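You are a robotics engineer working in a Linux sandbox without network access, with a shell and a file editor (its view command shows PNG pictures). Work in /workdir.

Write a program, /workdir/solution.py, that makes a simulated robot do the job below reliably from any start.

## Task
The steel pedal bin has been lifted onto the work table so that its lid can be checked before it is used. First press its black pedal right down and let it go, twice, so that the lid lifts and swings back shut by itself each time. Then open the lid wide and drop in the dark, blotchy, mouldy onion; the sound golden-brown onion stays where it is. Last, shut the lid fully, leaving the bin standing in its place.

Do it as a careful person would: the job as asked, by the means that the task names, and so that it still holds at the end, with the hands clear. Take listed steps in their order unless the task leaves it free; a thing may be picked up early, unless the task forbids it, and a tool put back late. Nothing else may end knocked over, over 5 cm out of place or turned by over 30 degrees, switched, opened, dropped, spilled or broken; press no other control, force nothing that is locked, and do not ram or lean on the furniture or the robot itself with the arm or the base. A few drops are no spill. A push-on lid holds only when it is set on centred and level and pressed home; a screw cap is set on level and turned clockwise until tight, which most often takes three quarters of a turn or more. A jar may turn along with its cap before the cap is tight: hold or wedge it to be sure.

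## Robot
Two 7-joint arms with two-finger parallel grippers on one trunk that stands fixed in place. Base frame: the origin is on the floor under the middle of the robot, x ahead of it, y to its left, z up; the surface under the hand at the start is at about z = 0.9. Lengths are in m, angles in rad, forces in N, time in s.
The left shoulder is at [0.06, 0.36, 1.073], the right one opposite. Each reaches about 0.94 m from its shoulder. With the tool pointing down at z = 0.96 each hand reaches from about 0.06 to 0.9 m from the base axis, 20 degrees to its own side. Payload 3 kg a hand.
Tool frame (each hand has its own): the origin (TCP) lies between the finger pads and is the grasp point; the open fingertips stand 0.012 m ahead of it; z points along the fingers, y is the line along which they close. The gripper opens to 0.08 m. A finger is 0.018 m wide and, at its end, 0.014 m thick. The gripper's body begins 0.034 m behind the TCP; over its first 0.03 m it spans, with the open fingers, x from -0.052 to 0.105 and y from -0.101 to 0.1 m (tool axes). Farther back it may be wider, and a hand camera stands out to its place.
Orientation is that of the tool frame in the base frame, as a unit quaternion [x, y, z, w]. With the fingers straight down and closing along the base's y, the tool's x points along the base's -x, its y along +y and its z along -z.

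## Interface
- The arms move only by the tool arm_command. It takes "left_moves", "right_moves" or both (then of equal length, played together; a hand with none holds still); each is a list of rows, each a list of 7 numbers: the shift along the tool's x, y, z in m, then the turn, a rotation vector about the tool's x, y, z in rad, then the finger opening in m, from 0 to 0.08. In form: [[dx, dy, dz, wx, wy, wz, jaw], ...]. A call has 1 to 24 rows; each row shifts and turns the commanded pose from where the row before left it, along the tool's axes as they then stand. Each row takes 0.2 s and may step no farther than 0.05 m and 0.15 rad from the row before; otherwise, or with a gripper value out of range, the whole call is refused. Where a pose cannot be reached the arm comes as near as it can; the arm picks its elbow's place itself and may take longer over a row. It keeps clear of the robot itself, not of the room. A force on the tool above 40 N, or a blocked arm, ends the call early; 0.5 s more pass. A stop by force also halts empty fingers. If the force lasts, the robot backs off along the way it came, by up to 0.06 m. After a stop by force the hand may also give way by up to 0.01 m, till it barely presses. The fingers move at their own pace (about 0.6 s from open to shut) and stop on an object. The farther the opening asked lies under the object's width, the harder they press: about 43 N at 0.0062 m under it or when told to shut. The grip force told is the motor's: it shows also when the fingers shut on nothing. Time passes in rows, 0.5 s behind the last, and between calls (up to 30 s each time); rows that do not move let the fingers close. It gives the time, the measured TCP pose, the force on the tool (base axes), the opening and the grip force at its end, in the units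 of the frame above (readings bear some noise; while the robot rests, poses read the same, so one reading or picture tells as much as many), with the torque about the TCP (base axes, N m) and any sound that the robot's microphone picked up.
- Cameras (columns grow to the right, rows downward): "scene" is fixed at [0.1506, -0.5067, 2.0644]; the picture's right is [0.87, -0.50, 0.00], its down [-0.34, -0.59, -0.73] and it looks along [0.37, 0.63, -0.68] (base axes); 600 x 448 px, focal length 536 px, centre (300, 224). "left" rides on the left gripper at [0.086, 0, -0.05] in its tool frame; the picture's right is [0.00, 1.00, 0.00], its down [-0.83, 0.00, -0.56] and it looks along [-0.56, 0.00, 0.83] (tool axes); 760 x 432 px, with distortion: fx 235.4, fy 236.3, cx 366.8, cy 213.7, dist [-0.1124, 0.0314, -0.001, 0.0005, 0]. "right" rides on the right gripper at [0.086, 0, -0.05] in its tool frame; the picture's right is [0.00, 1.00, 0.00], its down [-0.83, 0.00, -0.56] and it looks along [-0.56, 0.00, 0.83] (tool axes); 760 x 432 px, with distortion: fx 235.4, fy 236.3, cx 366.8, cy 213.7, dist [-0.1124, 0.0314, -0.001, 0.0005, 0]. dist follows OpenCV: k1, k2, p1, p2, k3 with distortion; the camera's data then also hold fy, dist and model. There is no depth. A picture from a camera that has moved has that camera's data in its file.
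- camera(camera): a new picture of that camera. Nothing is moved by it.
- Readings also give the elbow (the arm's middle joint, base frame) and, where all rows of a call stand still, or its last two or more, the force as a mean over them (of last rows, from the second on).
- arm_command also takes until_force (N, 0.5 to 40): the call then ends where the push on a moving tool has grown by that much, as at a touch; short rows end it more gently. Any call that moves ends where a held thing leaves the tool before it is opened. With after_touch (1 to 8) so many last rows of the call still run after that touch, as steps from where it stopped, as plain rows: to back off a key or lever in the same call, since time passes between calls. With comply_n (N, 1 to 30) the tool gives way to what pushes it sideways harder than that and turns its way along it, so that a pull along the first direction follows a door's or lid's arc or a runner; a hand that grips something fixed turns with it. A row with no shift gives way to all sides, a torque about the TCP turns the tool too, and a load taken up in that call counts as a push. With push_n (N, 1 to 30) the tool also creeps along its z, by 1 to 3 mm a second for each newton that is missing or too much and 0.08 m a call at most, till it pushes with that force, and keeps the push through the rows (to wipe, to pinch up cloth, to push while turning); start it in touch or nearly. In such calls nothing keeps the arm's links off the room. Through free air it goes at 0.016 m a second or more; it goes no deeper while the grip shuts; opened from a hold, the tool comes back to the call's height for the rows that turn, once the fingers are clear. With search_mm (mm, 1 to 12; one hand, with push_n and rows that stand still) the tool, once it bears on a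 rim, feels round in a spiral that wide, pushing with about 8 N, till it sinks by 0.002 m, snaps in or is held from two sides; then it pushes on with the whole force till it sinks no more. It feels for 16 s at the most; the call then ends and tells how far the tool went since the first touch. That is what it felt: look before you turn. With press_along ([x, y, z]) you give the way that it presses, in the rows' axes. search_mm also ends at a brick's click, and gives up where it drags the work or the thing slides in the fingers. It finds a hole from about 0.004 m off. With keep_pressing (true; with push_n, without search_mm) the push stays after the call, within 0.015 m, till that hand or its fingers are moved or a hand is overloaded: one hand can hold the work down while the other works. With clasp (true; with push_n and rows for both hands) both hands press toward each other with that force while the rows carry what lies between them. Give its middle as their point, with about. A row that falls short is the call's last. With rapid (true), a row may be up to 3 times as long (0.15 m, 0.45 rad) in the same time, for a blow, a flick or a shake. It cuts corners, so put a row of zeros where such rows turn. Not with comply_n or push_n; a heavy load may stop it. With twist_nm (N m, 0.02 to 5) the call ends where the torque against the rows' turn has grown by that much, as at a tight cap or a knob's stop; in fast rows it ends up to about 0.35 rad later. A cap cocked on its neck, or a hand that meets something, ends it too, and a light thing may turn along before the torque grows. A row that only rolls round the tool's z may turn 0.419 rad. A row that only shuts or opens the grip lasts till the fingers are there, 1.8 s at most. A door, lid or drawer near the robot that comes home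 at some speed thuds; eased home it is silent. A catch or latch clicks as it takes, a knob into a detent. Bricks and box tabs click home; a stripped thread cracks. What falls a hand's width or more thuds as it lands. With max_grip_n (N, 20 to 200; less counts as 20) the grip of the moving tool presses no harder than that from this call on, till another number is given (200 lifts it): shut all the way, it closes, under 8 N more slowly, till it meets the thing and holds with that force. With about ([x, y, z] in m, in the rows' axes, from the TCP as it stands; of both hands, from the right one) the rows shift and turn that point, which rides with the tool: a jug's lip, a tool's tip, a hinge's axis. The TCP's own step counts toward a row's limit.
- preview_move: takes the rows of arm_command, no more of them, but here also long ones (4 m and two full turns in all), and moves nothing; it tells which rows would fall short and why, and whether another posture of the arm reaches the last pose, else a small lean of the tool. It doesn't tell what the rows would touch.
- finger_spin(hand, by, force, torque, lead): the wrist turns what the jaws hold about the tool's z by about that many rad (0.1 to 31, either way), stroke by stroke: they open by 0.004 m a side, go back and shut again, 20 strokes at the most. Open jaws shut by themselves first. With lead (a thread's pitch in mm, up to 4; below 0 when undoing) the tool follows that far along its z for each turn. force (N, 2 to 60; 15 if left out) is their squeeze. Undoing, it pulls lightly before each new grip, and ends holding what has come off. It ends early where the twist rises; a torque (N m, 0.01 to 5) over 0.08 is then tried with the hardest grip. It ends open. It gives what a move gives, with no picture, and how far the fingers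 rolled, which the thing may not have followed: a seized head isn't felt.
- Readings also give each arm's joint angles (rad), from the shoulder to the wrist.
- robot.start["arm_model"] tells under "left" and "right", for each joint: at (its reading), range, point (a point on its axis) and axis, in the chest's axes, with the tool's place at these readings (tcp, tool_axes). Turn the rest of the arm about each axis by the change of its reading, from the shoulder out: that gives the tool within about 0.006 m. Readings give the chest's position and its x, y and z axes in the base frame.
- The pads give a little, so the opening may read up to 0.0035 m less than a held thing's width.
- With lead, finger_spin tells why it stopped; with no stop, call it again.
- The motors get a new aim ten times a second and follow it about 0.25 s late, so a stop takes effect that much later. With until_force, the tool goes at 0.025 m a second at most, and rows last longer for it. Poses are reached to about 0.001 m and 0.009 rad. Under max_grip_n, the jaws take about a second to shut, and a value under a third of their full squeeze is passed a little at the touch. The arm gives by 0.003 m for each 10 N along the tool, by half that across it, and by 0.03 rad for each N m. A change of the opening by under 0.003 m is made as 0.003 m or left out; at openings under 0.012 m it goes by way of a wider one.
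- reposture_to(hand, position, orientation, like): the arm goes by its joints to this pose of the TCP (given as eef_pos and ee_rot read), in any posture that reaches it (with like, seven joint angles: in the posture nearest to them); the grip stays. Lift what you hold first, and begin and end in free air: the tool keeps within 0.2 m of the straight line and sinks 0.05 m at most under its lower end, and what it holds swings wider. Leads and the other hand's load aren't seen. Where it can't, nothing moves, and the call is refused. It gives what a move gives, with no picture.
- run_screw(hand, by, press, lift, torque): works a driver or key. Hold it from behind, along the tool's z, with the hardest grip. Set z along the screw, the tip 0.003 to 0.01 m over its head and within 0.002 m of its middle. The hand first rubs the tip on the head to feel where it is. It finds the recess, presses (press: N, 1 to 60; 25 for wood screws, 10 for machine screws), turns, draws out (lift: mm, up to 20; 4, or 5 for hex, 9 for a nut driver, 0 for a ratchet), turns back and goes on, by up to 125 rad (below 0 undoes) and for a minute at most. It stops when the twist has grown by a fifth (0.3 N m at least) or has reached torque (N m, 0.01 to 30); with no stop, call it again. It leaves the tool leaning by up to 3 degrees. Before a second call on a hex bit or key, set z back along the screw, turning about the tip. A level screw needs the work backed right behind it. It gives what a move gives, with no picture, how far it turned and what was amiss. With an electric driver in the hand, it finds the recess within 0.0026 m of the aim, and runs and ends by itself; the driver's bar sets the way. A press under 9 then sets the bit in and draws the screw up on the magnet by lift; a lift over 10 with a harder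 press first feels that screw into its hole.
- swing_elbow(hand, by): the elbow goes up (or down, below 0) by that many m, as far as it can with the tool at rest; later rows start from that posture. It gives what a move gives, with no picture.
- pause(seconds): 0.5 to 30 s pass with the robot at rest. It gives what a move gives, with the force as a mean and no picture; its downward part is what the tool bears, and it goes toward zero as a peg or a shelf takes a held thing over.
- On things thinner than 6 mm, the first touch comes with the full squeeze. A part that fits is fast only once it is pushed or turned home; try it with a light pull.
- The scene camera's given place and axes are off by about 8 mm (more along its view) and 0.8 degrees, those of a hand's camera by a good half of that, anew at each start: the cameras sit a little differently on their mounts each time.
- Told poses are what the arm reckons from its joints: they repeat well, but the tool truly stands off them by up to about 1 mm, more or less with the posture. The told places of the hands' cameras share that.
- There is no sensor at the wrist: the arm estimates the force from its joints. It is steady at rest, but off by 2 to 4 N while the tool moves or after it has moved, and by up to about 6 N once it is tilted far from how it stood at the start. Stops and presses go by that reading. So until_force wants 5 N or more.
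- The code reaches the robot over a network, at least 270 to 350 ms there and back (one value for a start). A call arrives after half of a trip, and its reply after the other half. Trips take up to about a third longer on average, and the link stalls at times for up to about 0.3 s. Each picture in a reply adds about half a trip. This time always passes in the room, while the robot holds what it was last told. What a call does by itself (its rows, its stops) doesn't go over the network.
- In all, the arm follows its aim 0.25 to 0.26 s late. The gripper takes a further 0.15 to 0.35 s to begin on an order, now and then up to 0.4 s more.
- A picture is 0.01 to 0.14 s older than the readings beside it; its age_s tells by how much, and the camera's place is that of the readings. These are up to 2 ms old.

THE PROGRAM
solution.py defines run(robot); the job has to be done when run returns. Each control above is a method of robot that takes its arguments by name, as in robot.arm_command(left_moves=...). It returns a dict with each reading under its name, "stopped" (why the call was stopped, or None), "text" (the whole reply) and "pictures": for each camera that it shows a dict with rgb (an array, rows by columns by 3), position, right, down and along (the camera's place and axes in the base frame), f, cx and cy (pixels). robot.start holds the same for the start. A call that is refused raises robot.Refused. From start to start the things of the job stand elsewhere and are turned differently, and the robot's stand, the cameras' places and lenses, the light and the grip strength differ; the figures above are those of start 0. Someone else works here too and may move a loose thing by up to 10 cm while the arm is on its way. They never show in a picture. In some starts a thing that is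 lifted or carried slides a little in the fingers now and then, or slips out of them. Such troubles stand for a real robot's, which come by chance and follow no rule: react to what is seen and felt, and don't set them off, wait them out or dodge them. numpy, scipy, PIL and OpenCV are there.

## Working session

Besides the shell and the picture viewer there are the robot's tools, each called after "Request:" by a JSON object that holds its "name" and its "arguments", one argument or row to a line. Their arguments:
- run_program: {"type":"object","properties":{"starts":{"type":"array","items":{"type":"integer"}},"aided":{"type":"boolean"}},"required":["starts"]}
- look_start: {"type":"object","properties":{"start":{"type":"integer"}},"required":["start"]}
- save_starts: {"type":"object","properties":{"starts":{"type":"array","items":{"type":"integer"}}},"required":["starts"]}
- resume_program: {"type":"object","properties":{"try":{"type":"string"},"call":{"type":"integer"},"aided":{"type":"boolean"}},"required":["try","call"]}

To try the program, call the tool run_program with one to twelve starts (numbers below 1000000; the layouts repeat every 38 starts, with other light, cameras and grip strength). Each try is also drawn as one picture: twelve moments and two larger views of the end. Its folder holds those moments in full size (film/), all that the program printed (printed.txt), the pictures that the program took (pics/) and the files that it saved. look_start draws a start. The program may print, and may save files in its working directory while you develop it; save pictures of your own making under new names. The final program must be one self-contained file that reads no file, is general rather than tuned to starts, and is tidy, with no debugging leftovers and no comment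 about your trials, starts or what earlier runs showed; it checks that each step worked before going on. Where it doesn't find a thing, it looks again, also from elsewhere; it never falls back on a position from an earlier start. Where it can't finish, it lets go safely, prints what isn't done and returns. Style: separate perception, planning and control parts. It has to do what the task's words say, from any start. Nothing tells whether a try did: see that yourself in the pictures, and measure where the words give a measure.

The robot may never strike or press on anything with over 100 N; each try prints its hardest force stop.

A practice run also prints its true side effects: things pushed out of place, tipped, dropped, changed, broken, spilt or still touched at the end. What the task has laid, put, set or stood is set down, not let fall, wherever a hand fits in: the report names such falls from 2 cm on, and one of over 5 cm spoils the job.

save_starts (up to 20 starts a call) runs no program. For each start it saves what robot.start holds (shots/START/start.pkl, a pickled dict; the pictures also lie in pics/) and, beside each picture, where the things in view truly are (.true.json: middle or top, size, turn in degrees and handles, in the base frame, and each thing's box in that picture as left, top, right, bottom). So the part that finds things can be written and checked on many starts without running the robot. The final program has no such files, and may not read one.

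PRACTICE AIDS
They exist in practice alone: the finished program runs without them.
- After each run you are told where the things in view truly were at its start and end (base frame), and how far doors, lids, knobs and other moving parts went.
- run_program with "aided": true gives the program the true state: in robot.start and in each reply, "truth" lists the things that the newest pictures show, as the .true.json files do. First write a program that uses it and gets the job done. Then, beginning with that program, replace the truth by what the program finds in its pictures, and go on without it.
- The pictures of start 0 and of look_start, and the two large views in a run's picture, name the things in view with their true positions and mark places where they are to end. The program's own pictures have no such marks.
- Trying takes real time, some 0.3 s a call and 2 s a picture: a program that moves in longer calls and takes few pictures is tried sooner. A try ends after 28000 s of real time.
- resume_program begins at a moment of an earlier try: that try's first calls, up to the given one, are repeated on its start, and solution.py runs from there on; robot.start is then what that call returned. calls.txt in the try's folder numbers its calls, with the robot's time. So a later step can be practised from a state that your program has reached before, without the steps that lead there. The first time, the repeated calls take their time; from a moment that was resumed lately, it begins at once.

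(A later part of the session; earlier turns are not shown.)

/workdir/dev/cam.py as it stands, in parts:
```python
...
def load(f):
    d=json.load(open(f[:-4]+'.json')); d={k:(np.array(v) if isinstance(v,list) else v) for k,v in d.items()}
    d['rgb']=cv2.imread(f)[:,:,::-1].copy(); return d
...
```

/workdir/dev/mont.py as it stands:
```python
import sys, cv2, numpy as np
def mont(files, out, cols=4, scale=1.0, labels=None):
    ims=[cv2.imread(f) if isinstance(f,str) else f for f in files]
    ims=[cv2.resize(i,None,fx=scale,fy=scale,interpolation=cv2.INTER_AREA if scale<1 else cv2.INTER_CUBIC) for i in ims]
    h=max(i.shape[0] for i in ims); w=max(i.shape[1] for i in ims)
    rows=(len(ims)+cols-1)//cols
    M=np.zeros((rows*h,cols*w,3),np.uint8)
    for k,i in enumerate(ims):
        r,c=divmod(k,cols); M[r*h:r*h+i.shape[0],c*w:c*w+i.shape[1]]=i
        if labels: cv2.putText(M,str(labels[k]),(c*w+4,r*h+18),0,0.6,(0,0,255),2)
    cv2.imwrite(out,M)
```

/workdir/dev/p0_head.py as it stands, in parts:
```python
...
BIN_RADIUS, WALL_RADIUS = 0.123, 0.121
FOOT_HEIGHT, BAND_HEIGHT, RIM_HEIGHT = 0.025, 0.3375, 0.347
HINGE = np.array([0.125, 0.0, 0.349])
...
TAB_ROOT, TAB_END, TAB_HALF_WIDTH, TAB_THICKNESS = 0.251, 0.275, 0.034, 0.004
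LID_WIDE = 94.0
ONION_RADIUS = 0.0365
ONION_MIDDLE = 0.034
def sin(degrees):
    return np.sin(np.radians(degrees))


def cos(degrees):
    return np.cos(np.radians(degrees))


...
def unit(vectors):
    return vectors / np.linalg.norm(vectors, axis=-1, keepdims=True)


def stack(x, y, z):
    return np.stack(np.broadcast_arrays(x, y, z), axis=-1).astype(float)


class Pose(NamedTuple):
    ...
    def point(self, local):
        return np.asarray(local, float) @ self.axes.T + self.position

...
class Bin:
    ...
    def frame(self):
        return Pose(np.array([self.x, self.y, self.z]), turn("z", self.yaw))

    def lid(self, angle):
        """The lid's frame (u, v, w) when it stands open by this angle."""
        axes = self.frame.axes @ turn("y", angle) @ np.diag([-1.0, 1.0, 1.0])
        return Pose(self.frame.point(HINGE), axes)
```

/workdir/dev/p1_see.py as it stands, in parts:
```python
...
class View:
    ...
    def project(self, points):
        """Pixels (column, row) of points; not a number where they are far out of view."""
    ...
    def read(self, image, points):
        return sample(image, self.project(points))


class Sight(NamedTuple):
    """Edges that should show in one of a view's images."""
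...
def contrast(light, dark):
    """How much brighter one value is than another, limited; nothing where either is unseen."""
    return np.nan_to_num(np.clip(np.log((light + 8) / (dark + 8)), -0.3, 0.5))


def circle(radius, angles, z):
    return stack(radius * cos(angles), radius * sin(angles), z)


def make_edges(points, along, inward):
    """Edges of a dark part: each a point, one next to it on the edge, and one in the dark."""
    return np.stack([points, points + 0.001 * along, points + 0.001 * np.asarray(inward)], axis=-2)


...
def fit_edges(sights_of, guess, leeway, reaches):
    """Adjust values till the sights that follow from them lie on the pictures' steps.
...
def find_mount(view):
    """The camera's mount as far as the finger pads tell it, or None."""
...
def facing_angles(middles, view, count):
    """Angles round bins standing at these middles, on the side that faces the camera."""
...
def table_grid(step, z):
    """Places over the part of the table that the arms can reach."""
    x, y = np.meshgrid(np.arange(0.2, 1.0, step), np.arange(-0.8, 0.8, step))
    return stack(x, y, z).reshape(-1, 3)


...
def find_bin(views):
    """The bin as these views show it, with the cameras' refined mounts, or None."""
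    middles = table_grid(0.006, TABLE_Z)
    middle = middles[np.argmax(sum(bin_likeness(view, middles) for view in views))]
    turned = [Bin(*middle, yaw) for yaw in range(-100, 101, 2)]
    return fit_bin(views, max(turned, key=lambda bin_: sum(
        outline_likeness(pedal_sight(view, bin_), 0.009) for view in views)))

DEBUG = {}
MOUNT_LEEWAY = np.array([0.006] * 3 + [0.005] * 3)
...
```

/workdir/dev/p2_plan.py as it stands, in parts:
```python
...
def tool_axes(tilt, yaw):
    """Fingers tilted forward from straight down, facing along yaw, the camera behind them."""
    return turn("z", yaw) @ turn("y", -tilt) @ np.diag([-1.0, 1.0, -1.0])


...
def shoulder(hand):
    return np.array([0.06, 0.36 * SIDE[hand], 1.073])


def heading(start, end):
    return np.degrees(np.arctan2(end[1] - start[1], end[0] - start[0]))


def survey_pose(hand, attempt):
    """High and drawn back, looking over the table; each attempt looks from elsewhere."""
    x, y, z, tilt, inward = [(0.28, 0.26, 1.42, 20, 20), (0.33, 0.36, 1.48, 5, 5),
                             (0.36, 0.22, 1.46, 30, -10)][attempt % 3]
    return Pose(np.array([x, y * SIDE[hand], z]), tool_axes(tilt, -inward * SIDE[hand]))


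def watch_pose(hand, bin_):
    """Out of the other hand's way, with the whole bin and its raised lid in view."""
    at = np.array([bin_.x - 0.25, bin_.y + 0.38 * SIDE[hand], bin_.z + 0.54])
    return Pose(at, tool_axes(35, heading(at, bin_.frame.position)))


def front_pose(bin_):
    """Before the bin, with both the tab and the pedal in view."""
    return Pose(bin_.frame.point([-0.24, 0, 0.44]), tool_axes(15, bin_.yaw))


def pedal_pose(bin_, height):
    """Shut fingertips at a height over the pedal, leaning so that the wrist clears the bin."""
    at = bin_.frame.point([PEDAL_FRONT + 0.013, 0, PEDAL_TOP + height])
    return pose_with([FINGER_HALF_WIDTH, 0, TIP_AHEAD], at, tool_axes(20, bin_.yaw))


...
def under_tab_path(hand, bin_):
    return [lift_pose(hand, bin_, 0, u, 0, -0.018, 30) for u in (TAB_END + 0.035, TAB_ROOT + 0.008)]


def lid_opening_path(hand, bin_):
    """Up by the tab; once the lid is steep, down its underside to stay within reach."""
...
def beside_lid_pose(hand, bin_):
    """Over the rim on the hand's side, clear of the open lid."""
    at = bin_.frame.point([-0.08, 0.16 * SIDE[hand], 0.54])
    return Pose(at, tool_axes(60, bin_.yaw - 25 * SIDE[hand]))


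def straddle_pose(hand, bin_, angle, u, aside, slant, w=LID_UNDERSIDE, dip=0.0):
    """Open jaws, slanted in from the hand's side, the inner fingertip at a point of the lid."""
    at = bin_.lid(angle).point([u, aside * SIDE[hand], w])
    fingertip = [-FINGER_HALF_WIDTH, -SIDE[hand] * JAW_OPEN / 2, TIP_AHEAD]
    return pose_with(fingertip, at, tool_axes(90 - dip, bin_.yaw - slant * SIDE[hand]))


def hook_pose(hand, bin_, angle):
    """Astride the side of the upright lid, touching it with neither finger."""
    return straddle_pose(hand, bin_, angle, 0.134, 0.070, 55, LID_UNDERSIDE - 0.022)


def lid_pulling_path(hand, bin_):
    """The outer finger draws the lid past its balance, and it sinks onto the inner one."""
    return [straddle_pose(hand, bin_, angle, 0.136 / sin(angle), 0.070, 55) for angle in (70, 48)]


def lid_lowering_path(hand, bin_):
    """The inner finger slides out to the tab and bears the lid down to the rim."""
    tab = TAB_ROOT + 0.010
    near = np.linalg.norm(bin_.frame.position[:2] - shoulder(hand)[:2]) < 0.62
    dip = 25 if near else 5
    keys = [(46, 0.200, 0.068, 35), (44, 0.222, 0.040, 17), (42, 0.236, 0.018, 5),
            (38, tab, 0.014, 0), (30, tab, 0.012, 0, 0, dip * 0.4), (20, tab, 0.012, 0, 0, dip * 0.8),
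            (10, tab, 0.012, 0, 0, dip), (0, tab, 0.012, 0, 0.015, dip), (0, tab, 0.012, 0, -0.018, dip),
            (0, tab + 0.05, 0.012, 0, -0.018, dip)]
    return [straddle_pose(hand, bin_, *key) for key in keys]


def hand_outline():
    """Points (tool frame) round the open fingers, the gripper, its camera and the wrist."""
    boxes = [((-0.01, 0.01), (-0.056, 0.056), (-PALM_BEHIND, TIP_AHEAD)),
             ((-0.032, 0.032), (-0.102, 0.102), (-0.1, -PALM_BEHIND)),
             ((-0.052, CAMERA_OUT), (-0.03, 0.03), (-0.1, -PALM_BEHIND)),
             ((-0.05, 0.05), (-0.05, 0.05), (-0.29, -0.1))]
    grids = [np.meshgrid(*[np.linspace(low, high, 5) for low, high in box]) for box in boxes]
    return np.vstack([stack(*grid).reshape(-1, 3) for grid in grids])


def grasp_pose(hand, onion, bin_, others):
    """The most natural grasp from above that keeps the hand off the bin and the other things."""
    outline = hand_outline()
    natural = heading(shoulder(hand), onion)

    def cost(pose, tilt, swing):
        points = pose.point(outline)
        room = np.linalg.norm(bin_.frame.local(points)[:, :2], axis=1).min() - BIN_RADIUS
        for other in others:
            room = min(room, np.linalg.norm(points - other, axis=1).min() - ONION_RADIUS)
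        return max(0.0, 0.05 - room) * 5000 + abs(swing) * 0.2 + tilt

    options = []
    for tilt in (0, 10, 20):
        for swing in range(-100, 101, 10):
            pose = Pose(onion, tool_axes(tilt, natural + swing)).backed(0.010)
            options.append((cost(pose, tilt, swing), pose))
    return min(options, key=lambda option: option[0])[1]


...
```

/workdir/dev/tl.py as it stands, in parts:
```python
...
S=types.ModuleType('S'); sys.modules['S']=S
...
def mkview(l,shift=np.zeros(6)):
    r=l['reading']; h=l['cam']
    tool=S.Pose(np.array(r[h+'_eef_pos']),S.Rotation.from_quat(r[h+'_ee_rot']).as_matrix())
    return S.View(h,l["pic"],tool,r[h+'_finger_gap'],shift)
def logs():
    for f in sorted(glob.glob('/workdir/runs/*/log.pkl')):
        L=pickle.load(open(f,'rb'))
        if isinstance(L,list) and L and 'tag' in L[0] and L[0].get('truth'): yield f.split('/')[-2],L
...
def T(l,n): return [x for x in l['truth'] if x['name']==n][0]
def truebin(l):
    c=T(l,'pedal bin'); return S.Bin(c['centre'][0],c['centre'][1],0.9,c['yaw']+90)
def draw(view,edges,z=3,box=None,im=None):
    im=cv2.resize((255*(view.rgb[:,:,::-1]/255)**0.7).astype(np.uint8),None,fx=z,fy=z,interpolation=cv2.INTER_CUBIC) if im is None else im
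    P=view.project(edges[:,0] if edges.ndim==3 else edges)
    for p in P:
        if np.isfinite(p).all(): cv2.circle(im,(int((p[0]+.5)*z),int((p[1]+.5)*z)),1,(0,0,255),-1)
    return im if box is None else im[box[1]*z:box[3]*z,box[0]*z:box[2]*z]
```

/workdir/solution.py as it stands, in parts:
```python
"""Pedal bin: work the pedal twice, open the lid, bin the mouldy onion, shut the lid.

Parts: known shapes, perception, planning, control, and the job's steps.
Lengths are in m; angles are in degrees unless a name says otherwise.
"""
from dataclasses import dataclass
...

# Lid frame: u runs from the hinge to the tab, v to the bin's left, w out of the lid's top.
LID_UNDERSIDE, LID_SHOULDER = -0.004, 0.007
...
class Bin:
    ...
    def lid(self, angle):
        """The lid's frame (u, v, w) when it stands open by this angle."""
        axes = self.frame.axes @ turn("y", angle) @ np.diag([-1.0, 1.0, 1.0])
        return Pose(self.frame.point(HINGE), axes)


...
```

```bash
cd /workdir; python3 - <<'EOF'
s=open('dev/p1_see.py').read()
a=s.index('DEBUG = {}')
s=s[:a]+'''
def mouth_is_open(view, bin_):
    """Whether the black inside shows where the shut lid would be."""
    angles = facing_angles(bin_.frame.position, view, 11)
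    mouth = np.vstack([circle(radius, angles, RIM_HEIGHT) for radius in (0.0, 0.03, 0.06)])
    wall = circle(WALL_RADIUS, angles, BAND_HEIGHT - 0.04)
    light, dark = [view.read(view.room_shade, points + bin_.frame.position) for points in (wall, mouth)]
    DEBUG.update(mouth=np.nanmedian(dark) / np.nanmedian(light))
    return np.mean(dark < 0.5 * np.median(np.nan_to_num(light))) > 0.5


def skirt_sight(view, bin_, angle):
    """The lower edge of the lid's steel skirt, over the black rim band."""
    angles = 180 - (facing_angles(bin_.frame.position, view, 40) - bin_.yaw)
    points = circle(LID_RADIUS, angles, LID_SKIRT) + [HINGE[0], 0, 0]
    edges = make_edges(points, circle(1, angles + 90, 0), [0, 0, -1])
    return Sight(view, view.room_shade, bin_.lid(angle).point(edges))


def lid_is_shut(view, bin_):
    angle, agreed, in_view = fit_edges(lambda trial: [skirt_sight(view, bin_, trial[0])],
                                       [0.0], np.array([10.0]), (5, 3))
    DEBUG.update(angle=angle[0], agreed=agreed[0], in_view=in_view[0])
    return (not mouth_is_open(view, bin_) and abs(angle[0]) < 1.2
            and agreed[0] >= max(10, 0.4 * in_view[0]))


def raised_lid_angle(view, bin_):
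    """How far the lid stands open, judged by its black tab; None unless it is seen raised."""
    middle = (TAB_ROOT + TAB_END) / 2
    inside = [[middle, v, 0] for v in (-0.02, -0.02, -0.02, 0, 0, 0.02, 0.02, 0.02)]
    outside = [[middle, -0.055, 0], [middle, -0.02, -0.025], [TAB_END + 0.012, -0.02, 0],
               [TAB_END + 0.012, 0, 0], [TAB_ROOT - 0.02, 0, 0],
               [TAB_END + 0.012, 0.02, 0], [middle, 0.02, 0.03], [middle, 0.055, 0]]
    angles = np.arange(30, LID_WIDE + 3, 0.5)
    light, dark = [view.read(view.room_shade, [bin_.lid(angle).point(points) for angle in angles])
                   for points in (outside, inside)]
    likeness = contrast(light, dark).mean(axis=1)
    DEBUG.update(like=likeness.max(), ang=angles[np.argmax(likeness)], curve=likeness)
    if likeness.max() < 0.2 or not mouth_is_open(view, bin_):
        return None
    best = np.argmax(likeness)
    peak = (np.abs(angles - angles[best]) < 4) & (likeness > 0.8 * likeness[best])
    return angles[peak].mean()


def ball_circle(view, middles, scale, angles):
    """Points round onions at these middles, at a share of the outline that the camera sees."""
    rays = middles - view.camera.position
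    distance = np.linalg.norm(rays, axis=-1, keepdims=True)
    across = unit(np.cross(rays, view.camera.axes[:, 1]))
    upward = unit(np.cross(rays, across))
    radius = scale * ONION_RADIUS / np.sqrt(np.maximum(1 - (ONION_RADIUS / distance) ** 2, 0.1))
    spokes = cos(angles)[:, None] * across[..., None, :] + sin(angles)[:, None] * upward[..., None, :]
    return middles[..., None, :] + radius[..., None] * spokes


def ball_sight(view, middle):
    """An onion's outline; sound or mouldy, it is dark in the picture's blue."""
    angles = np.arange(0, 360, 9.0)
    edges = [ball_circle(view, middle, scale, angles + on) for scale, on in [(1, 0), (1, 2), (0.97, 0)]]
    return Sight(view, view.room_blue, np.stack(edges, axis=1))


def ball_likeness(view, middles):
    angles = np.arange(0, 360, 30.0)
    light, dark = [view.read(view.room_blue, ball_circle(view, middles, scale, angles))
                   for scale in (1.2, 0.8)]
    return contrast(light, dark).mean(axis=1)


def skin_shares(view, middle):
    """The shares of a ball's skin that are golden-brown, and that are dark."""
    angles = np.arange(0, 360, 12.0)
    skin = np.vstack([ball_circle(view, middle, np.sqrt(area), angles) for area in np.linspace(0.04, 0.7, 10)])
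    skin, ground = [np.stack([view.read(view.rgb[:, :, colour], points) for colour in range(3)], axis=-1)
                    for points in (skin, ball_circle(view, middle, 1.6, angles))]
    red, green, blue = (skin / np.median(np.nan_to_num(ground, nan=1.0), axis=0)).T
    golden = (red > 1.8 * blue) & (red > 0.6)
    DEBUG.update(chroma=np.nanstd(np.log((red+.05)/(blue+.05))), rg=np.nanstd(np.log((red+.05)/(green+.05))))
    return golden.mean(), np.mean(np.maximum(red, green) < 0.6)


def find_balls(view, bin_):
    """The middles of the round things of an onion's size that lie on the table."""
    middles = table_grid(0.005, bin_.z + ONION_MIDDLE)
    middles = middles[np.linalg.norm(middles[:, :2] - bin_.frame.position[:2], axis=1) > BIN_RADIUS + 0.02]
    likeness = ball_likeness(view, middles)
    balls = []
    while likeness.max() > 0.2:
        guess = middles[np.argmax(likeness)]
        lk=likeness.max()
        likeness[np.linalg.norm(middles - guess, axis=1) < 1.5 * ONION_RADIUS] = 0
        middle, agreed, _ = fit_edges(lambda trial: [ball_sight(view, trial)], guess,
                                      np.array([0.02, 0.02, 0.0005]), (5, 3))
        balls.append((middle, lk, agreed[0]))
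    return balls


'''+s[a:]+"LID_RADIUS, LID_SKIRT = 0.125, -0.002\n"
open('dev/p1_see.py','w').write(s)
EOF
cat > dev/t4.py <<'EOF'
from tl import *
import time,collections,os
from multiprocessing import Pool
def mounts(r,L):
    f=f'/workdir/runs/{r}/mounts.pkl'
    if not os.path.exists(f):
        sh={h:S.find_mount(mkview([l for l in L if l['cam']==h][0])) for h in('left','right')}
        pickle.dump(S.find_bin([mkview(l,sh[l['cam']]) for l in L[:4]]),open(f,'wb'))
    return pickle.load(open(f,'rb'))
if __name__=='__main__':
  for r,L in logs():
    if r=='009_start3': continue
    b,sh=mounts(r,L); print(r)
    for l in L:
        if l['tag'] in('watch','front','pressed','released','open','shut','end','front3'):
            v=mkview(l,sh[l['cam']]); shut=S.lid_is_shut(v,b); ang=S.raised_lid_angle(v,b); D=S.DEBUG
            tr=T(l,'pedal bin lid')['now']
            if 5<tr<60: continue
            print(f"  {l['tag']:8s}{l['cam'][0]} true {tr:5.1f} shut {int(shut)} a {D['angle']:5.2f} {D['agreed']}/{D['in_view']} mouth {D['mouth']:.2f} raised {ang} like {D['like']:.2f}")
EOF
cd dev; time OMP_NUM_THREADS=1 python3 t4.py 2>&1 | grep -v -i warn
```

```text
008_start1
  front   r true  -0.0 shut 1 a  0.43 24/39 mouth 1.30 raised None like 0.00
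  watch   l true  -0.0 shut 1 a  0.36 24/40 mouth 0.98 raised None like 0.09
  pressed l true  68.2 shut 0 a -0.41 37/40 mouth 0.23 raised 68.5 like 0.48
  releasedl true  -0.0 shut 1 a  0.53 20/40 mouth 1.06 raised None like 0.17
  releasedl true  -0.0 shut 1 a  0.55 19/40 mouth 1.07 raised None like 0.18
  open    l true  94.0 shut 0 a -0.46 35/40 mouth 0.21 raised 94.75 like 0.49
  open    r true  94.0 shut 0 a -0.19 34/40 mouth 0.26 raised 94.25 like 0.44
  shut    l true  79.9 shut 1 a -1.20 29/40 mouth 0.82 raised None like 0.38
  shut    l true  79.3 shut 1 a -1.11 32/40 mouth 0.79 raised None like 0.39
  shut    l true  79.3 shut 1 a -1.15 32/40 mouth 0.81 raised None like 0.39
  shut    l true  79.3 shut 1 a -1.14 32/40 mouth 0.85 raised None like 0.38
  shut    l true  79.3 shut 1 a -1.13 33/40 mouth 0.86 raised None like 0.37
  shut    l true  79.3 shut 1 a -1.14 32/40 mouth 0.88 raised None like 0.37
  end     r true  79.3 shut 0 a  0.24 31/40 mouth 0.32 raised 84.25 like 0.50
  end     l true  79.3 shut 1 a -1.12 32/40 mouth 0.89 raised None like 0.39
009_start9
  front   r true  -0.0 shut 1 a  0.44 26/36 mouth 1.32 raised None like 0.00
  watch   l true  -0.0 shut 1 a  0.68 28/40 mouth 0.95 raised None like 0.13
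  pressed l true  68.2 shut 0 a -0.44 37/40 mouth 0.24 raised 68.5 like 0.49
  releasedl true  -0.0 shut 1 a  0.82 23/40 mouth 1.01 raised None like 0.17
  releasedl true  -0.0 shut 1 a  0.85 23/40 mouth 1.01 raised None like 0.17
  open    l true  94.0 shut 0 a -0.37 36/40 mouth 0.22 raised 94.75 like 0.49
  open    r true  94.0 shut 0 a -0.48 35/40 mouth 0.18 raised 94.5 like 0.44
  front3  r true  94.0 shut 0 a  0.17 32/37 mouth 0.23 raised None like 0.00
  shut    l true   2.8 shut 0 a  3.12 26/40 mouth 0.86 raised None like 0.17
  end     r true  -0.0 shut 1 a  0.53 25/36 mouth 1.28 raised None like 0.00
  end     l true  -0.0 shut 1 a  0.56 27/40 mouth 0.96 raised None like 0.13
010_start38
  front   l true  -0.0 shut 1 a  0.48 23/34 mouth 1.28 raised None like 0.00
  watch   r true  -0.0 shut 1 a  0.59 24/40 mouth 0.63 raised None like 0.03
  pressed r true  66.6 shut 0 a -0.33 34/40 mouth 0.25 raised 67.75 like 0.43
  releasedr true  -0.0 shut 1 a  0.92 21/40 mouth 0.64 raised None like 0.02
  releasedr true  -0.0 shut 1 a  0.90 21/40 mouth 0.63 raised None like 0.02
  open    r true  91.6 shut 0 a -0.32 33/40 mouth 0.24 raised 92.75 like 0.44
  open    l true  91.6 shut 0 a -0.46 37/40 mouth 0.25 raised 94.25 like 0.49
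  front3  l true  91.7 shut 0 a  0.17 33/33 mouth 0.25 raised None like 0.00
  shut    r true   2.5 shut 0 a  2.79 21/40 mouth 0.71 raised None like 0.02
  end     l true  -0.0 shut 1 a  0.39 23/33 mouth 1.36 raised None like 0.00
  end     r true  -0.0 shut 1 a  0.57 24/40 mouth 0.63 raised None like 0.02
010_start41
  front   r true  -0.0 shut 1 a  0.42 24/40 mouth 1.22 raised None like 0.00
  watch   l true  -0.0 shut 1 a  0.41 27/40 mouth 0.95 raised None like 0.12
  pressed l true  68.2 shut 0 a -0.45 38/40 mouth 0.20 raised 68.5 like 0.50
  releasedl true  -0.0 shut 1 a  0.63 23/40 mouth 1.02 raised None like 0.16
  releasedl true  -0.0 shut 1 a  0.62 22/40 mouth 1.00 raised None like 0.16
  open    l true  94.0 shut 0 a -0.48 35/40 mouth 0.22 raised 94.75 like 0.49
  open    r true  94.0 shut 0 a -0.25 35/40 mouth 0.26 raised 94.25 like 0.44
  front3  r true  94.0 shut 0 a  0.11 34/40 mouth 0.24 raised None like 0.00
  shut    l true   3.2 shut 0 a  3.41 27/40 mouth 0.80 raised None like 0.15
  end     r true  -0.0 shut 1 a  0.45 27/40 mouth 1.23 raised None like 0.00
  end     l true  -0.0 shut 1 a  0.51 24/40 mouth 0.94 raised None like 0.13
010_start48
  front   r true  -0.0 shut 1 a  0.38 23/36 mouth 1.43 raised None like 0.00
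  watch   l true  -0.0 shut 1 a  0.35 24/40 mouth 1.00 raised None like 0.08
  pressed l true  67.0 shut 0 a -0.52 36/40 mouth 0.25 raised 67.5 like 0.48
  releasedl true  -0.0 shut 1 a  0.47 20/40 mouth 1.04 raised None like 0.08
  releasedl true  -0.0 shut 1 a  0.45 20/40 mouth 1.04 raised None like 0.12
  open    l true  94.0 shut 0 a -0.49 34/40 mouth 0.24 raised 95.25 like 0.48
  open    r true  94.0 shut 0 a -0.02 17/40 mouth 0.25 raised 94.5 like 0.44
  front3  r true  94.0 shut 0 a  0.13 32/38 mouth 0.25 raised None like 0.00
  shut    l true   3.1 shut 0 a  3.33 23/40 mouth 0.93 raised None like 0.14
  end     r true  -0.0 shut 1 a  0.35 24/36 mouth 1.45 raised None like 0.00
  end     l true  -0.0 shut 1 a  0.43 24/40 mouth 1.00 raised None like 0.10
010_start50
  front   r true  -0.0 shut 1 a  0.43 25/39 mouth 1.28 raised None like 0.00
  watch   l true  -0.0 shut 1 a  0.50 24/40 mouth 1.01 raised None like 0.09
  pressed l true  66.7 shut 0 a -0.36 37/40 mouth 0.23 raised 67.25 like 0.48
  releasedl true  -0.0 shut 1 a  0.55 20/40 mouth 1.09 raised None like 0.16
  releasedl true  -0.0 shut 1 a  0.55 20/40 mouth 1.08 raised None like 0.16
  open    l true  94.0 shut 0 a -0.38 35/40 mouth 0.24 raised 95.0 like 0.48
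  open    r true  94.0 shut 0 a -0.58 30/40 mouth 0.20 raised 94.5 like 0.45
  front3  r true  94.0 shut 0 a  0.13 33/39 mouth 0.17 raised None like 0.00
  end     r true  -0.0 shut 1 a  0.43 25/38 mouth 1.26 raised None like 0.00
  end     l true  -0.0 shut 1 a  0.51 25/40 mouth 1.01 raised None like 0.12
real	0m22.408s
user	0m19.528s
sys	0m2.617s
```

```bash
cd /workdir; sed -i 's/^LID_RADIUS, LID_SKIRT = 0.125, -0.002/LID_RADIUS, LID_SKIRT = 0.125, 0.0/; s/dark < 0.5 \* np.median/dark < 0.42 * np.median/' dev/p1_see.py
cat > dev/t5.py <<'EOF'
from tl import *
from t4 import mounts
import time
np.set_printoptions(precision=1)
for r,L in logs():
    if r in('008_start1','009_start3'): continue
    b,sh=mounts(r,L); print(r)
    for l in L:
        if l['tag'] in('survey','front','high','hover','down'):
            v=mkview(l,sh[l['cam']]); t=time.time(); B=S.find_balls(v,b); out=[]
            on=np.array(T(l,'mouldy onion')['centre']); so=np.array([b.x-.17,b.y-.3,0.934])
            for m,lk,ag in B:
                g,d=S.skin_shares(v,m); n='M' if np.linalg.norm(m-on)<.02 else 'S' if np.linalg.norm(m-so)<.02 else '?'
                if n=='?' and ag<20: continue
                pos=(m-on)[:2]*1000 if n=='M' else '' if n=='S' else (m[:2]-[b.x,b.y])*100
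                out.append(f"{n}{pos} {lk:.2f} {ag} g{g:.2f} d{d:.2f} c{S.DEBUG['chroma']:.2f} r{S.DEBUG['rg']:.2f}")
            print(f" {l['tag'][:5]:5s}{l['cam'][0]} {len(B):2d} {time.time()-t:.1f}s",' | '.join(out))
EOF
cd dev; time OMP_NUM_THREADS=1 python3 t5.py 2>&1 | grep -v -i warn
```

```text
009_start9
 survel 21 0.7s M[-3.8  1.7] 0.50 40 g0.07 d0.71 c0.19 r0.13 | S 0.47 39 g0.75 d0.14 c0.19 r0.07 | ?[-14.6   2.2] 0.27 20 g0.00 d0.77 c0.02 r0.01 | ?[-19.1 -27. ] 0.22 24 g0.57 d0.29 c0.36 r0.15 | ?[23.  36.4] 0.21 20 g0.01 d0.00 c0.17 r0.10
 surver 14 0.5s S 0.50 37 g0.98 d0.00 c0.15 r0.05 | M[-6.3 -5.3] 0.46 37 g0.28 d0.52 c0.25 r0.15
 frontr  7 0.3s S 0.50 31 g0.92 d0.01 c0.18 r0.06 | M[-2.9 -4.2] 0.48 35 g0.29 d0.51 c0.27 r0.16
 high l  9 0.4s S 0.50 29 g0.74 d0.19 c0.24 r0.08 | M[-0.8  0.9] 0.49 39 g0.12 d0.60 c0.23 r0.16
 hoverl  5 0.3s M[-1.9  0.8] 0.50 21 g0.10 d0.59 c0.23 r0.16 | S 0.29 13 g0.43 d0.14 c0.23 r0.08
 down l  3 0.3s M[-8.3 14.9] 0.31 5 g0.07 d0.63 c0.22 r0.14
010_start38
 survel 13 0.5s M[-2.3 -0.3] 0.50 39 g0.14 d0.61 c0.23 r0.15 | S 0.49 39 g0.80 d0.08 c0.19 r0.06 | ?[ 34.2 -47.4] 0.28 22 g0.00 d0.51 c0.02 r0.01 | ?[29.9 52.3] 0.27 23 g0.35 d0.02 c0.49 r0.47 | ?[ 34.7 -29. ] 0.23 21 g0.00 d0.43 c0.02 r0.01 | ?[ 31.8 -59.5] 0.21 27 g0.00 d0.11 c0.09 r0.01 | ?[ 30.2 -86.3] 0.20 32 g0.00 d0.00 c0.01 r0.01
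 surver 10 0.4s S 0.50 40 g1.00 d0.00 c0.09 r0.03 | M[-3.  -8.6] 0.49 35 g0.36 d0.50 c0.23 r0.14 | ?[-14.4  -0.1] 0.32 21 g0.00 d0.94 c0.02 r0.01 | ?[34.2 49.2] 0.24 22 g0.00 d0.65 c0.02 r0.01 | ?[33.6 62.2] 0.24 21 g0.00 d0.63 c0.01 r0.01 | ?[ 31.8 -63.6] 0.20 20 g0.00 d0.22 c0.08 r0.01
 frontl 12 0.4s S 0.50 29 g0.90 d0.00 c0.20 r0.07 | M[-1.1 -4. ] 0.49 36 g0.29 d0.54 c0.27 r0.16 | ?[ 34.8 -62.8] 0.23 28 g0.00 d0.20 c0.08 r0.01 | ?[ 30.5 -86.5] 0.21 24 g0.00 d0.14 c0.02 r0.01 | ?[30.2 52.2] 0.21 21 g0.28 d0.00 c0.50 r0.47
 high l  5 0.3s M[-0.5 -0. ] 0.50 39 g0.11 d0.62 c0.24 r0.16
 hoverl  4 0.2s M[-0.9  0.5] 0.50 24 g0.10 d0.66 c0.24 r0.16
 down l  1 0.2s M[-6.1  7.8] 0.26 5 g0.12 d0.63 c0.27 r0.17
010_start41
 survel 10 0.4s M[0.4 1.6] 0.50 39 g0.08 d0.66 c0.22 r0.15 | S 0.49 35 g0.80 d0.11 c0.19 r0.06
 surver 11 0.5s S 0.50 33 g0.95 d0.00 c0.17 r0.05 | M[ 0.6 -4.7] 0.49 36 g0.36 d0.50 c0.26 r0.15 | ?[26.  30.7] 0.29 24 g0.00 d0.80 c0.03 r0.02 | ?[ 34.4 -63. ] 0.25 23 g0.00 d0.20 c0.08 r0.01 | ?[30.2 51.9] 0.22 27 g0.27 d0.00 c0.50 r0.46
 frontr 13 0.5s S 0.50 30 g0.92 d0.00 c0.18 r0.06 | M[ 0.8 -3.6] 0.48 35 g0.29 d0.51 c0.27 r0.16 | ?[ 34.1 -62.8] 0.28 27 g0.00 d0.21 c0.06 r0.01 | ?[30.3 52.1] 0.23 25 g0.29 d0.00 c0.50 r0.46
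 high l 13 0.5s S 0.50 29 g0.72 d0.23 c0.24 r0.08 | M[0.8 1.1] 0.50 38 g0.13 d0.59 c0.25 r0.16
 hoverl  8 0.4s M[-0.5  0.6] 0.50 22 g0.09 d0.58 c0.24 r0.16 | S 0.29 19 g0.63 d0.26 c0.24 r0.08
 down l  2 0.2s M[-1.8  4.8] 0.29 12 g0.07 d0.76 c0.25 r0.17
010_start48
 survel 12 0.5s M[-3.7  0.6] 0.50 39 g0.13 d0.62 c0.22 r0.15 | S 0.49 35 g0.80 d0.07 c0.19 r0.06 | ?[ 33.1 -54. ] 0.27 23 g0.00 d0.58 c0.02 r0.01 | ?[29.9 52.3] 0.25 23 g0.35 d0.00 c0.49 r0.46
 surver  9 0.4s S 0.50 40 g1.00 d0.00 c0.11 r0.04 | M[-4.4 -5.3] 0.48 38 g0.39 d0.46 c0.24 r0.14 | ?[34.1 35.6] 0.22 21 g0.00 d0.41 c0.03 r0.01 | ?[32.8 41.3] 0.21 22 g0.00 d0.60 c0.03 r0.02
 frontr  7 0.3s S 0.50 26 g0.93 d0.00 c0.18 r0.06 | M[-3.2 -2.5] 0.47 36 g0.33 d0.49 c0.27 r0.16 | ?[ 33.7 -62. ] 0.22 24 g0.00 d0.15 c0.07 r0.01
 high l  8 0.3s M[-1.   0.7] 0.50 39 g0.14 d0.58 c0.23 r0.16 | S 0.38 15 g0.86 d0.04 c0.18 r0.06
 hoverl  4 0.3s M[-0.6  0.6] 0.49 28 g0.10 d0.60 c0.23 r0.16
 down l  1 0.2s M[-7.2  7.2] 0.29 6 g0.11 d0.62 c0.25 r0.16
010_start50
 survel 10 0.5s S 0.50 33 g0.84 d0.07 c0.18 r0.06 | M[-2.4  0.7] 0.50 40 g0.10 d0.62 c0.22 r0.15 | ?[30.  52.3] 0.26 24 g0.34 d0.02 c0.49 r0.47 | ?[ 25.7 -70.2] 0.25 23 g0.00 d0.72 c0.02 r0.01
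 surver 12 0.5s S 0.50 33 g0.97 d0.00 c0.16 r0.05 | M[-2.6 -4.9] 0.49 35 g0.38 d0.48 c0.25 r0.15 | ?[27.2 39.2] 0.29 20 g0.00 d0.77 c0.02 r0.01 | ?[ 34.8 -62.8] 0.22 27 g0.00 d0.15 c0.07 r0.01 | ?[ 43.5 -64.4] 0.20 22 g0.00 d0.00 c0.05 r0.01
 frontr 11 0.5s S 0.50 27 g0.92 d0.01 c0.19 r0.06 | M[-2.3 -3.7] 0.49 36 g0.29 d0.52 c0.27 r0.16 | ?[29.9 52.1] 0.24 26 g0.28 d0.00 c0.49 r0.46 | ?[ 33.9 -62.5] 0.24 29 g0.00 d0.13 c0.07 r0.01
 high l 12 0.5s S 0.50 28 g0.73 d0.21 c0.23 r0.08 | M[-0.4 -0.3] 0.50 39 g0.12 d0.58 c0.24 r0.16
 hoverl  7 0.4s M[-0.6  0.9] 0.50 21 g0.09 d0.60 c0.23 r0.16 | S 0.38 18 g0.71 d0.17 c0.20 r0.07
 down l  1 0.2s M[-1.6 -3.8] 0.33 6 g0.13 d0.57 c0.25 r0.17
real	0m12.289s
user	0m11.581s
sys	0m0.644s
```

```bash
cd /workdir; cat > dev/t6.py <<'EOF'
from tl import *
from t4 import mounts
from scipy.optimize import least_squares
obs=[]
for r,L in logs():
    if r in('008_start1','009_start3'): continue
    b,sh=mounts(r,L)
    for l in L:
        if l['tag'] in('front','high','hover','down','low'):
            obs.append((mkview(l,sh[l['cam']]),np.array(T(l,'mouldy onion')['centre']),l['tag']))
print(T(L[0],'mouldy onion'))
def sight(v,c,p):
    a,cc,z=p; Sx=np.array([a,a,cc]); m=np.array([c[0],c[1],0.9+z]); e=(v.camera.position-m)/Sx; d=np.linalg.norm(e); n=e/d
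    u=S.unit(np.cross(n,[0,0,1.])); w=np.cross(n,u); ang=np.arange(0,360,9.)
    f=lambda s,o:m+Sx*(n/d+s*np.sqrt(1-1/d**2)*(S.cos(ang+o)[:,None]*u+S.sin(ang+o)[:,None]*w))
    return S.Sight(v,v.room_blue,np.stack([f(1,0),f(1,2),f(.97,0)],1))
p,ag,iv=S.fit_edges(lambda p:[sight(v,c,p) for v,c,t in obs],[.0365,.034,.034],np.array([.01]*3),(8,5,3,3)); print(p,ag,iv)
sel=[o for o in obs if o[2] in('low','hover','down','front')][-4:]; ims=[]
for v,c,t in sel:
    s=sight(v,c,p); q=v.project(c); h={'front':45,'low':70,'hover':70,'down':130}[t]; x0=int(q[0]-h); y0=int(min(q[1]-h,432-2*h))
    ims.append(cv2.resize(draw(v,s.edges,4,(x0,y0,x0+2*h,y0+2*h)),(450,450)))
mont(ims,'/workdir/dev/m1.png',4,1)
EOF
cd dev; python3 t6.py 2>&1 | grep -v -i warn
```

```text
{'name': 'mouldy onion', 'centre': [0.4, 0.15, 0.939], 'size': [0.073, 0.073, 0.077], 'yaw': -90.0, 'tilt': 0, 'foot_top_z': [0.9, 0.977]}
[0.0363 0.0353 0.0283] [38 23 39 34 12 37 34 36 33 23 29 18 33 27 16 36 35 39 29 20 38 35 37 23 13] [40 40 40 40 34 40 40 40 40 34 40 40 40 40 33 40 40 40 40 34 40 40 40 40 32]
```

View /workdir/dev/m1.png

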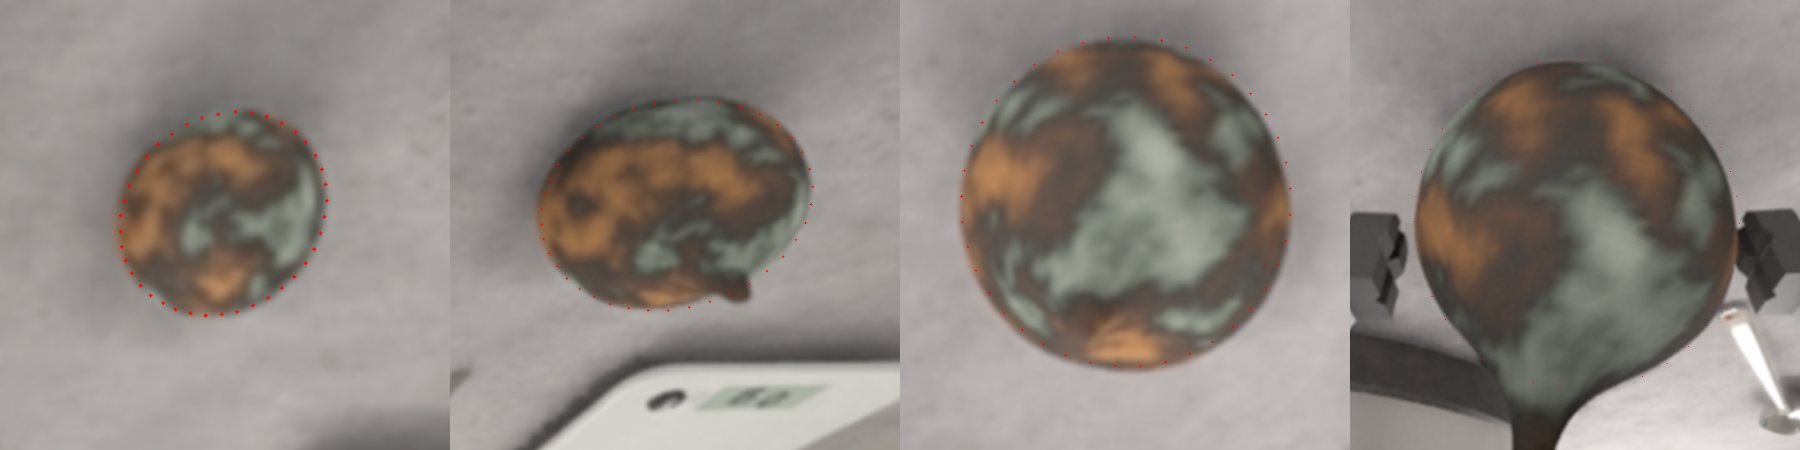

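```bash
cd /workdir; cat > dev/p0_head.py <<'EOF'
"""Pedal bin: work the pedal twice, open the lid, bin the mouldy onion, shut the lid.

Parts: known shapes, perception, planning, control, and the job's steps.
Lengths are in m; angles are in degrees unless a name says otherwise.
"""
import copy
from dataclasses import astuple, dataclass
from typing import NamedTuple

import cv2
import numpy as np
from scipy.ndimage import map_coordinates
from scipy.optimize import least_squares
from scipy.spatial.transform import Rotation

# --------------------------------------------------------------------------------------
# Known shapes
# --------------------------------------------------------------------------------------

SIDE = {"left": 1.0, "right": -1.0}
OTHER = {"left": "right", "right": "left"}
TABLE_Z = 0.9

# Tool frame: the fingers point along z and close along y; the camera stands out along x.
JAW_OPEN = 0.08
TIP_AHEAD = 0.012
FINGER_HALF_WIDTH = 0.009
PAD_NEAR, PAD_FAR, PAD_HEEL, PAD_THICKNESS = 0.0067, -0.0114, -0.0032, 0.0107
PALM_BEHIND = 0.034
CAMERA_OUT = 0.105
WRIST = np.array([0.088, 0.0, -0.207])
WRIST_REACH = 0.66

# Bin frame: the origin is under the bin's middle, x runs from the pedal to the hinge, z is up.
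BIN_RADIUS, WALL_RADIUS = 0.123, 0.121
FOOT_HEIGHT, BAND_HEIGHT, RIM_HEIGHT = 0.025, 0.3375, 0.347
HINGE = np.array([0.125, 0.0, 0.349])
PEDAL_FRONT, PEDAL_BACK, PEDAL_HALF_WIDTH = -0.173, -0.127, 0.046
PEDAL_TOP, PEDAL_THICKNESS, PEDAL_TRAVEL = 0.044, 0.010, 0.030

# Lid frame: u runs from the hinge to the tab, v to the bin's left, w out of the lid's top.
LID_RADIUS, LID_UNDERSIDE = 0.125, -0.004
TAB_ROOT, TAB_END = 0.251, 0.275
LID_STAYS_UP, LID_WIDE = 78.0, 94.0

ONION_RADIUS, ONION_MIDDLE = 0.036, 0.030


def sin(degrees):
    return np.sin(np.radians(degrees))


def cos(degrees):
    return np.cos(np.radians(degrees))


def turn(axis, degrees):
    return Rotation.from_euler(axis, degrees, degrees=True).as_matrix()


def length(vectors):
    return np.linalg.norm(vectors, axis=-1)


def unit(vectors):
    return vectors / length(vectors)[..., None]


def stack(x, y, z):
    return np.stack(np.broadcast_arrays(x, y, z), axis=-1).astype(float)


def circle(radius, angles, z):
    return stack(radius * cos(angles), radius * sin(angles), z)


def heading(start, end):
    way = np.subtract(end, start)
    return np.degrees(np.arctan2(way[..., 1], way[..., 0]))


class Pose(NamedTuple):
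    position: np.ndarray
    axes: np.ndarray

    def point(self, local):
        return np.asarray(local, float) @ self.axes.T + self.position

    def local(self, points):
        return (np.asarray(points, float) - self.position) @ self.axes

    def shifted(self, shift):
        return Pose(self.position + shift, self.axes)

    def raised(self, height):
        return self.shifted([0.0, 0.0, height])

    def backed(self, distance):
        return self.shifted(-distance * self.axes[:, 2])


@dataclass(frozen=True)
class Bin:
    x: float
    y: float
    z: float
    yaw: float

    @property
    def middle(self):
        return np.array([self.x, self.y, self.z])

    @property
    def frame(self):
        return Pose(self.middle, turn("z", self.yaw))

    def lid(self, angle):
        """The lid's frame (u, v, w) when it stands open by this angle."""
        axes = self.frame.axes @ turn("y", angle) @ np.diag([-1.0, 1.0, 1.0])
        return Pose(self.frame.point(HINGE), axes)

    def off_axis(self, points):
        return length((points - self.middle)[..., :2])


EOF
cat > dev/p1_see.py <<'EOF'
# --------------------------------------------------------------------------------------
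# Perception
# --------------------------------------------------------------------------------------

# How far fitted values may stray from their first guess for the price of one pixel.
MOUNT_LEEWAY = np.array([0.006] * 3 + [0.005] * 3)
BIN_LEEWAY = np.array([0.05, 0.05, 0.0005, 20.0])
LID_LEEWAY = np.array([10.0])
BALL_LEEWAY = np.array([0.02, 0.02, 0.0002])


class View:
    """A hand camera's picture, in which points of the room can be looked up.

    The mount is how the camera sits off its given place: a shift in the tool's axes and a
    rotation vector in its own.
    """

    def __init__(self, hand, picture, tool, gap, mount):
        self.hand, self.tool, self.gap = hand, tool, gap
        self.given = Pose(np.asarray(picture["position"], float),
                          np.column_stack([picture[key] for key in ("right", "down", "along")]))
        self.focal = np.array([picture["f"], picture.get("fy", picture["f"])])
        self.centre = np.array([picture["cx"], picture["cy"]])
        self.distortion = picture.get("dist", np.zeros(5))
        self.mount, self.camera = mount, self.camera_with(mount)
        self.rgb = cv2.GaussianBlur(np.asarray(picture["rgb"], np.float32), (0, 0), 0.6)
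        self.shade = self.rgb.mean(axis=2)
        hidden = self.hand_mask()
        self.room_shade = np.where(hidden, np.nan, self.shade)
        self.room_blue = np.where(hidden, np.nan, self.rgb[:, :, 2])

    def camera_with(self, mount):
        return Pose(self.given.position + self.tool.axes @ mount[:3],
                    self.given.axes @ Rotation.from_rotvec(mount[3:]).as_matrix())

    def mounted(self, mount):
        view = copy.copy(self)
        view.mount, view.camera = mount, self.camera_with(mount)
        return view

    def project(self, points):
        """Pixels (column, row) of points; not a number where they are far out of view."""
        local = self.camera.local(points)
        depth = np.where(local[..., 2] > 0.4 * length(local[..., :2]), local[..., 2], np.nan)
        x, y = local[..., 0] / depth, local[..., 1] / depth
        k1, k2, p1, p2, k3 = self.distortion
        r2 = x * x + y * y
        scale = 1 + r2 * (k1 + r2 * (k2 + r2 * k3))
        bent = np.stack([x * scale + 2 * p1 * x * y + p2 * (r2 + 2 * x * x),
                         y * scale + 2 * p2 * x * y + p1 * (r2 + 2 * y * y)], axis=-1)
        return bent * self.focal + self.centre

    def hand_mask(self):
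        """The pixels that the hand's own fingers and palm hide."""
        mask = np.zeros(self.shade.shape, np.uint8)
        sections = [(0.009, -0.003, 0.016, 0.014), (0.010, -0.003, 0.024, -0.006),
                    (0.016, 0.0, 0.034, -PALM_BEHIND)]
        for side in SIDE.values():
            corners = [[x, side * (self.gap / 2 + y), z] for half, inner, outer, z in sections
                       for x in (-half, half) for y in (inner, outer)]
            pixels = self.project(self.tool.point(corners)).astype(np.int32)
            cv2.fillConvexPoly(mask, cv2.convexHull(pixels), 1)
        mask[int(self.project(self.tool.point([0.025, 0, -PALM_BEHIND]))[1]):] = 1
        return mask > 0

    def read(self, image, points):
        return sample(image, self.project(points))


class Sight(NamedTuple):
    """Edges of a dark part that should show in one of a view's images.

    Each edge is three points: one on it, one next to that along it, and one in the dark.
    """
    view: View
    image: np.ndarray
    edges: np.ndarray


def sample(image, pixels):
    """Values of an image at pixels; not a number outside of it."""
    where = np.nan_to_num(np.moveaxis(pixels[..., ::-1], -1, 0), nan=-9.0)
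    return map_coordinates(image, where, order=1, cval=np.nan)


def contrast(light, dark):
    """How much brighter one value is than another, limited; nothing where either is unseen."""
    return np.nan_to_num(np.clip(np.log((light + 8) / (dark + 8)), -0.3, 0.5))


def make_edges(points, along, inward):
    return np.stack([points, points + 0.001 * along, points + 0.001 * np.asarray(inward)], axis=-2)


def straight_edges(start, end, inward, count):
    return make_edges(np.linspace(start, end, count), unit(np.subtract(end, start)), inward)


def ring_edges(radius, angles, z, dark_above):
    return make_edges(circle(radius, angles, z), circle(1, angles + 90, 0),
                      [0, 0, 1 if dark_above else -1])


def outline_likeness(sight, margin, shifts=0.0):
    """How much lighter it is just outside of a sight's (shifted) edges than just inside."""
    points, inward = sight.edges[:, 0] + shifts, unit(sight.edges[:, 2] - sight.edges[:, 0])
    light, dark = [sight.view.read(sight.image, points + way * inward) for way in (-margin, margin)]
    return contrast(light, dark).mean(axis=-1)


def match_edges(sight, reach):
    """For each edge: the pixel of the clearest dark-to-light step near it, its normal, and
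    the step's contrast (not a number where the edge is out of view)."""
    pixels = sight.view.project(sight.edges)
    normals = unit(pixels[:, 1] - pixels[:, 0])[:, ::-1] * [1, -1]
    normals *= -np.sign(np.sum(normals * (pixels[:, 2] - pixels[:, 0]), axis=1))[:, None]
    offsets = np.arange(-reach - 1, reach + 1.01, 0.125)
    profile = sample(sight.image, pixels[:, :1] + offsets[:, None] * normals[:, None])
    dark, light, offsets = profile[:, :-16], profile[:, 16:], offsets[8:-8]
    best = np.argmax(np.nan_to_num(light - dark) * (1 - 0.2 * (offsets / reach) ** 2), axis=1)
    each = np.arange(len(pixels))
    height = contrast(light[each, best], dark[each, best])
    height[np.isnan(profile).any(axis=1)] = np.nan
    return pixels[:, 0] + offsets[best, None] * normals, normals, height


def edge_misses(sight, match):
    """By how many pixels each edge misses its step; not a number where it has none."""
    steps, normals, height = match
    misses = np.sum((sight.view.project(sight.edges[:, 0]) - steps) * normals, axis=1)
    return np.where(height > 0.1, misses, np.nan)


def agreement(sight, tolerance=1.5):
    """How many of a sight's edges lie on a step of the picture, and how many are in view."""
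    match = match_edges(sight, 2 * tolerance)
    return np.sum(np.abs(edge_misses(sight, match)) < tolerance), np.sum(~np.isnan(match[2]))


def fit_edges(sights_of, guess, leeway, reaches):
    """Adjust values till the sights that follow from them lie on the pictures' steps."""
    def residuals(trial, matches, reach):
        misses = np.nan_to_num(np.concatenate(list(map(edge_misses, sights_of(trial), matches))))
        return np.append(misses / np.hypot(1, 3 * misses / reach) ** 0.7, (trial - guess) / leeway)

    values = guess = np.asarray(guess, float)
    for reach in reaches:
        matches = [match_edges(sight, reach) for sight in sights_of(values)]
        values = least_squares(residuals, values, args=(matches, reach), x_scale=leeway,
                               xtol=1e-5, ftol=1e-4).x
    return values


def pad_sight(view):
    """The outline of the black finger pads, which tells how the camera sits on the hand."""
    inner, outer, back = view.gap / 2 + np.array([0.003, 0.008, PAD_THICKNESS])
    root = back - 0.0008
    one = np.vstack([
        straight_edges([PAD_NEAR, inner, TIP_AHEAD], [PAD_NEAR, outer, TIP_AHEAD], [0, 0, -1], 6),
        straight_edges([PAD_NEAR, back, -0.002], [PAD_NEAR, back, 0.010], [0, -1, 0], 8),
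        straight_edges([0.004, root, PAD_HEEL], [-0.008, root, PAD_HEEL], [0, -1, 0], 6),
        straight_edges([PAD_FAR, inner, PAD_HEEL], [PAD_FAR, outer, PAD_HEEL], [1, 0, 0], 6)])
    return Sight(view, view.shade, view.tool.point(np.vstack([one, one * [1, -1, 1]])))


def find_mount(view):
    """The camera's mount as far as the finger pads tell it, or None."""
    steps = np.linspace(-0.018, 0.018, 31)
    shifts = stack(*np.meshgrid(steps, steps, steps)).reshape(-1, 3)
    sight = pad_sight(view.mounted(np.zeros(6)))
    likeness = outline_likeness(sight, 0.0015, -(shifts @ view.tool.axes.T)[:, None])
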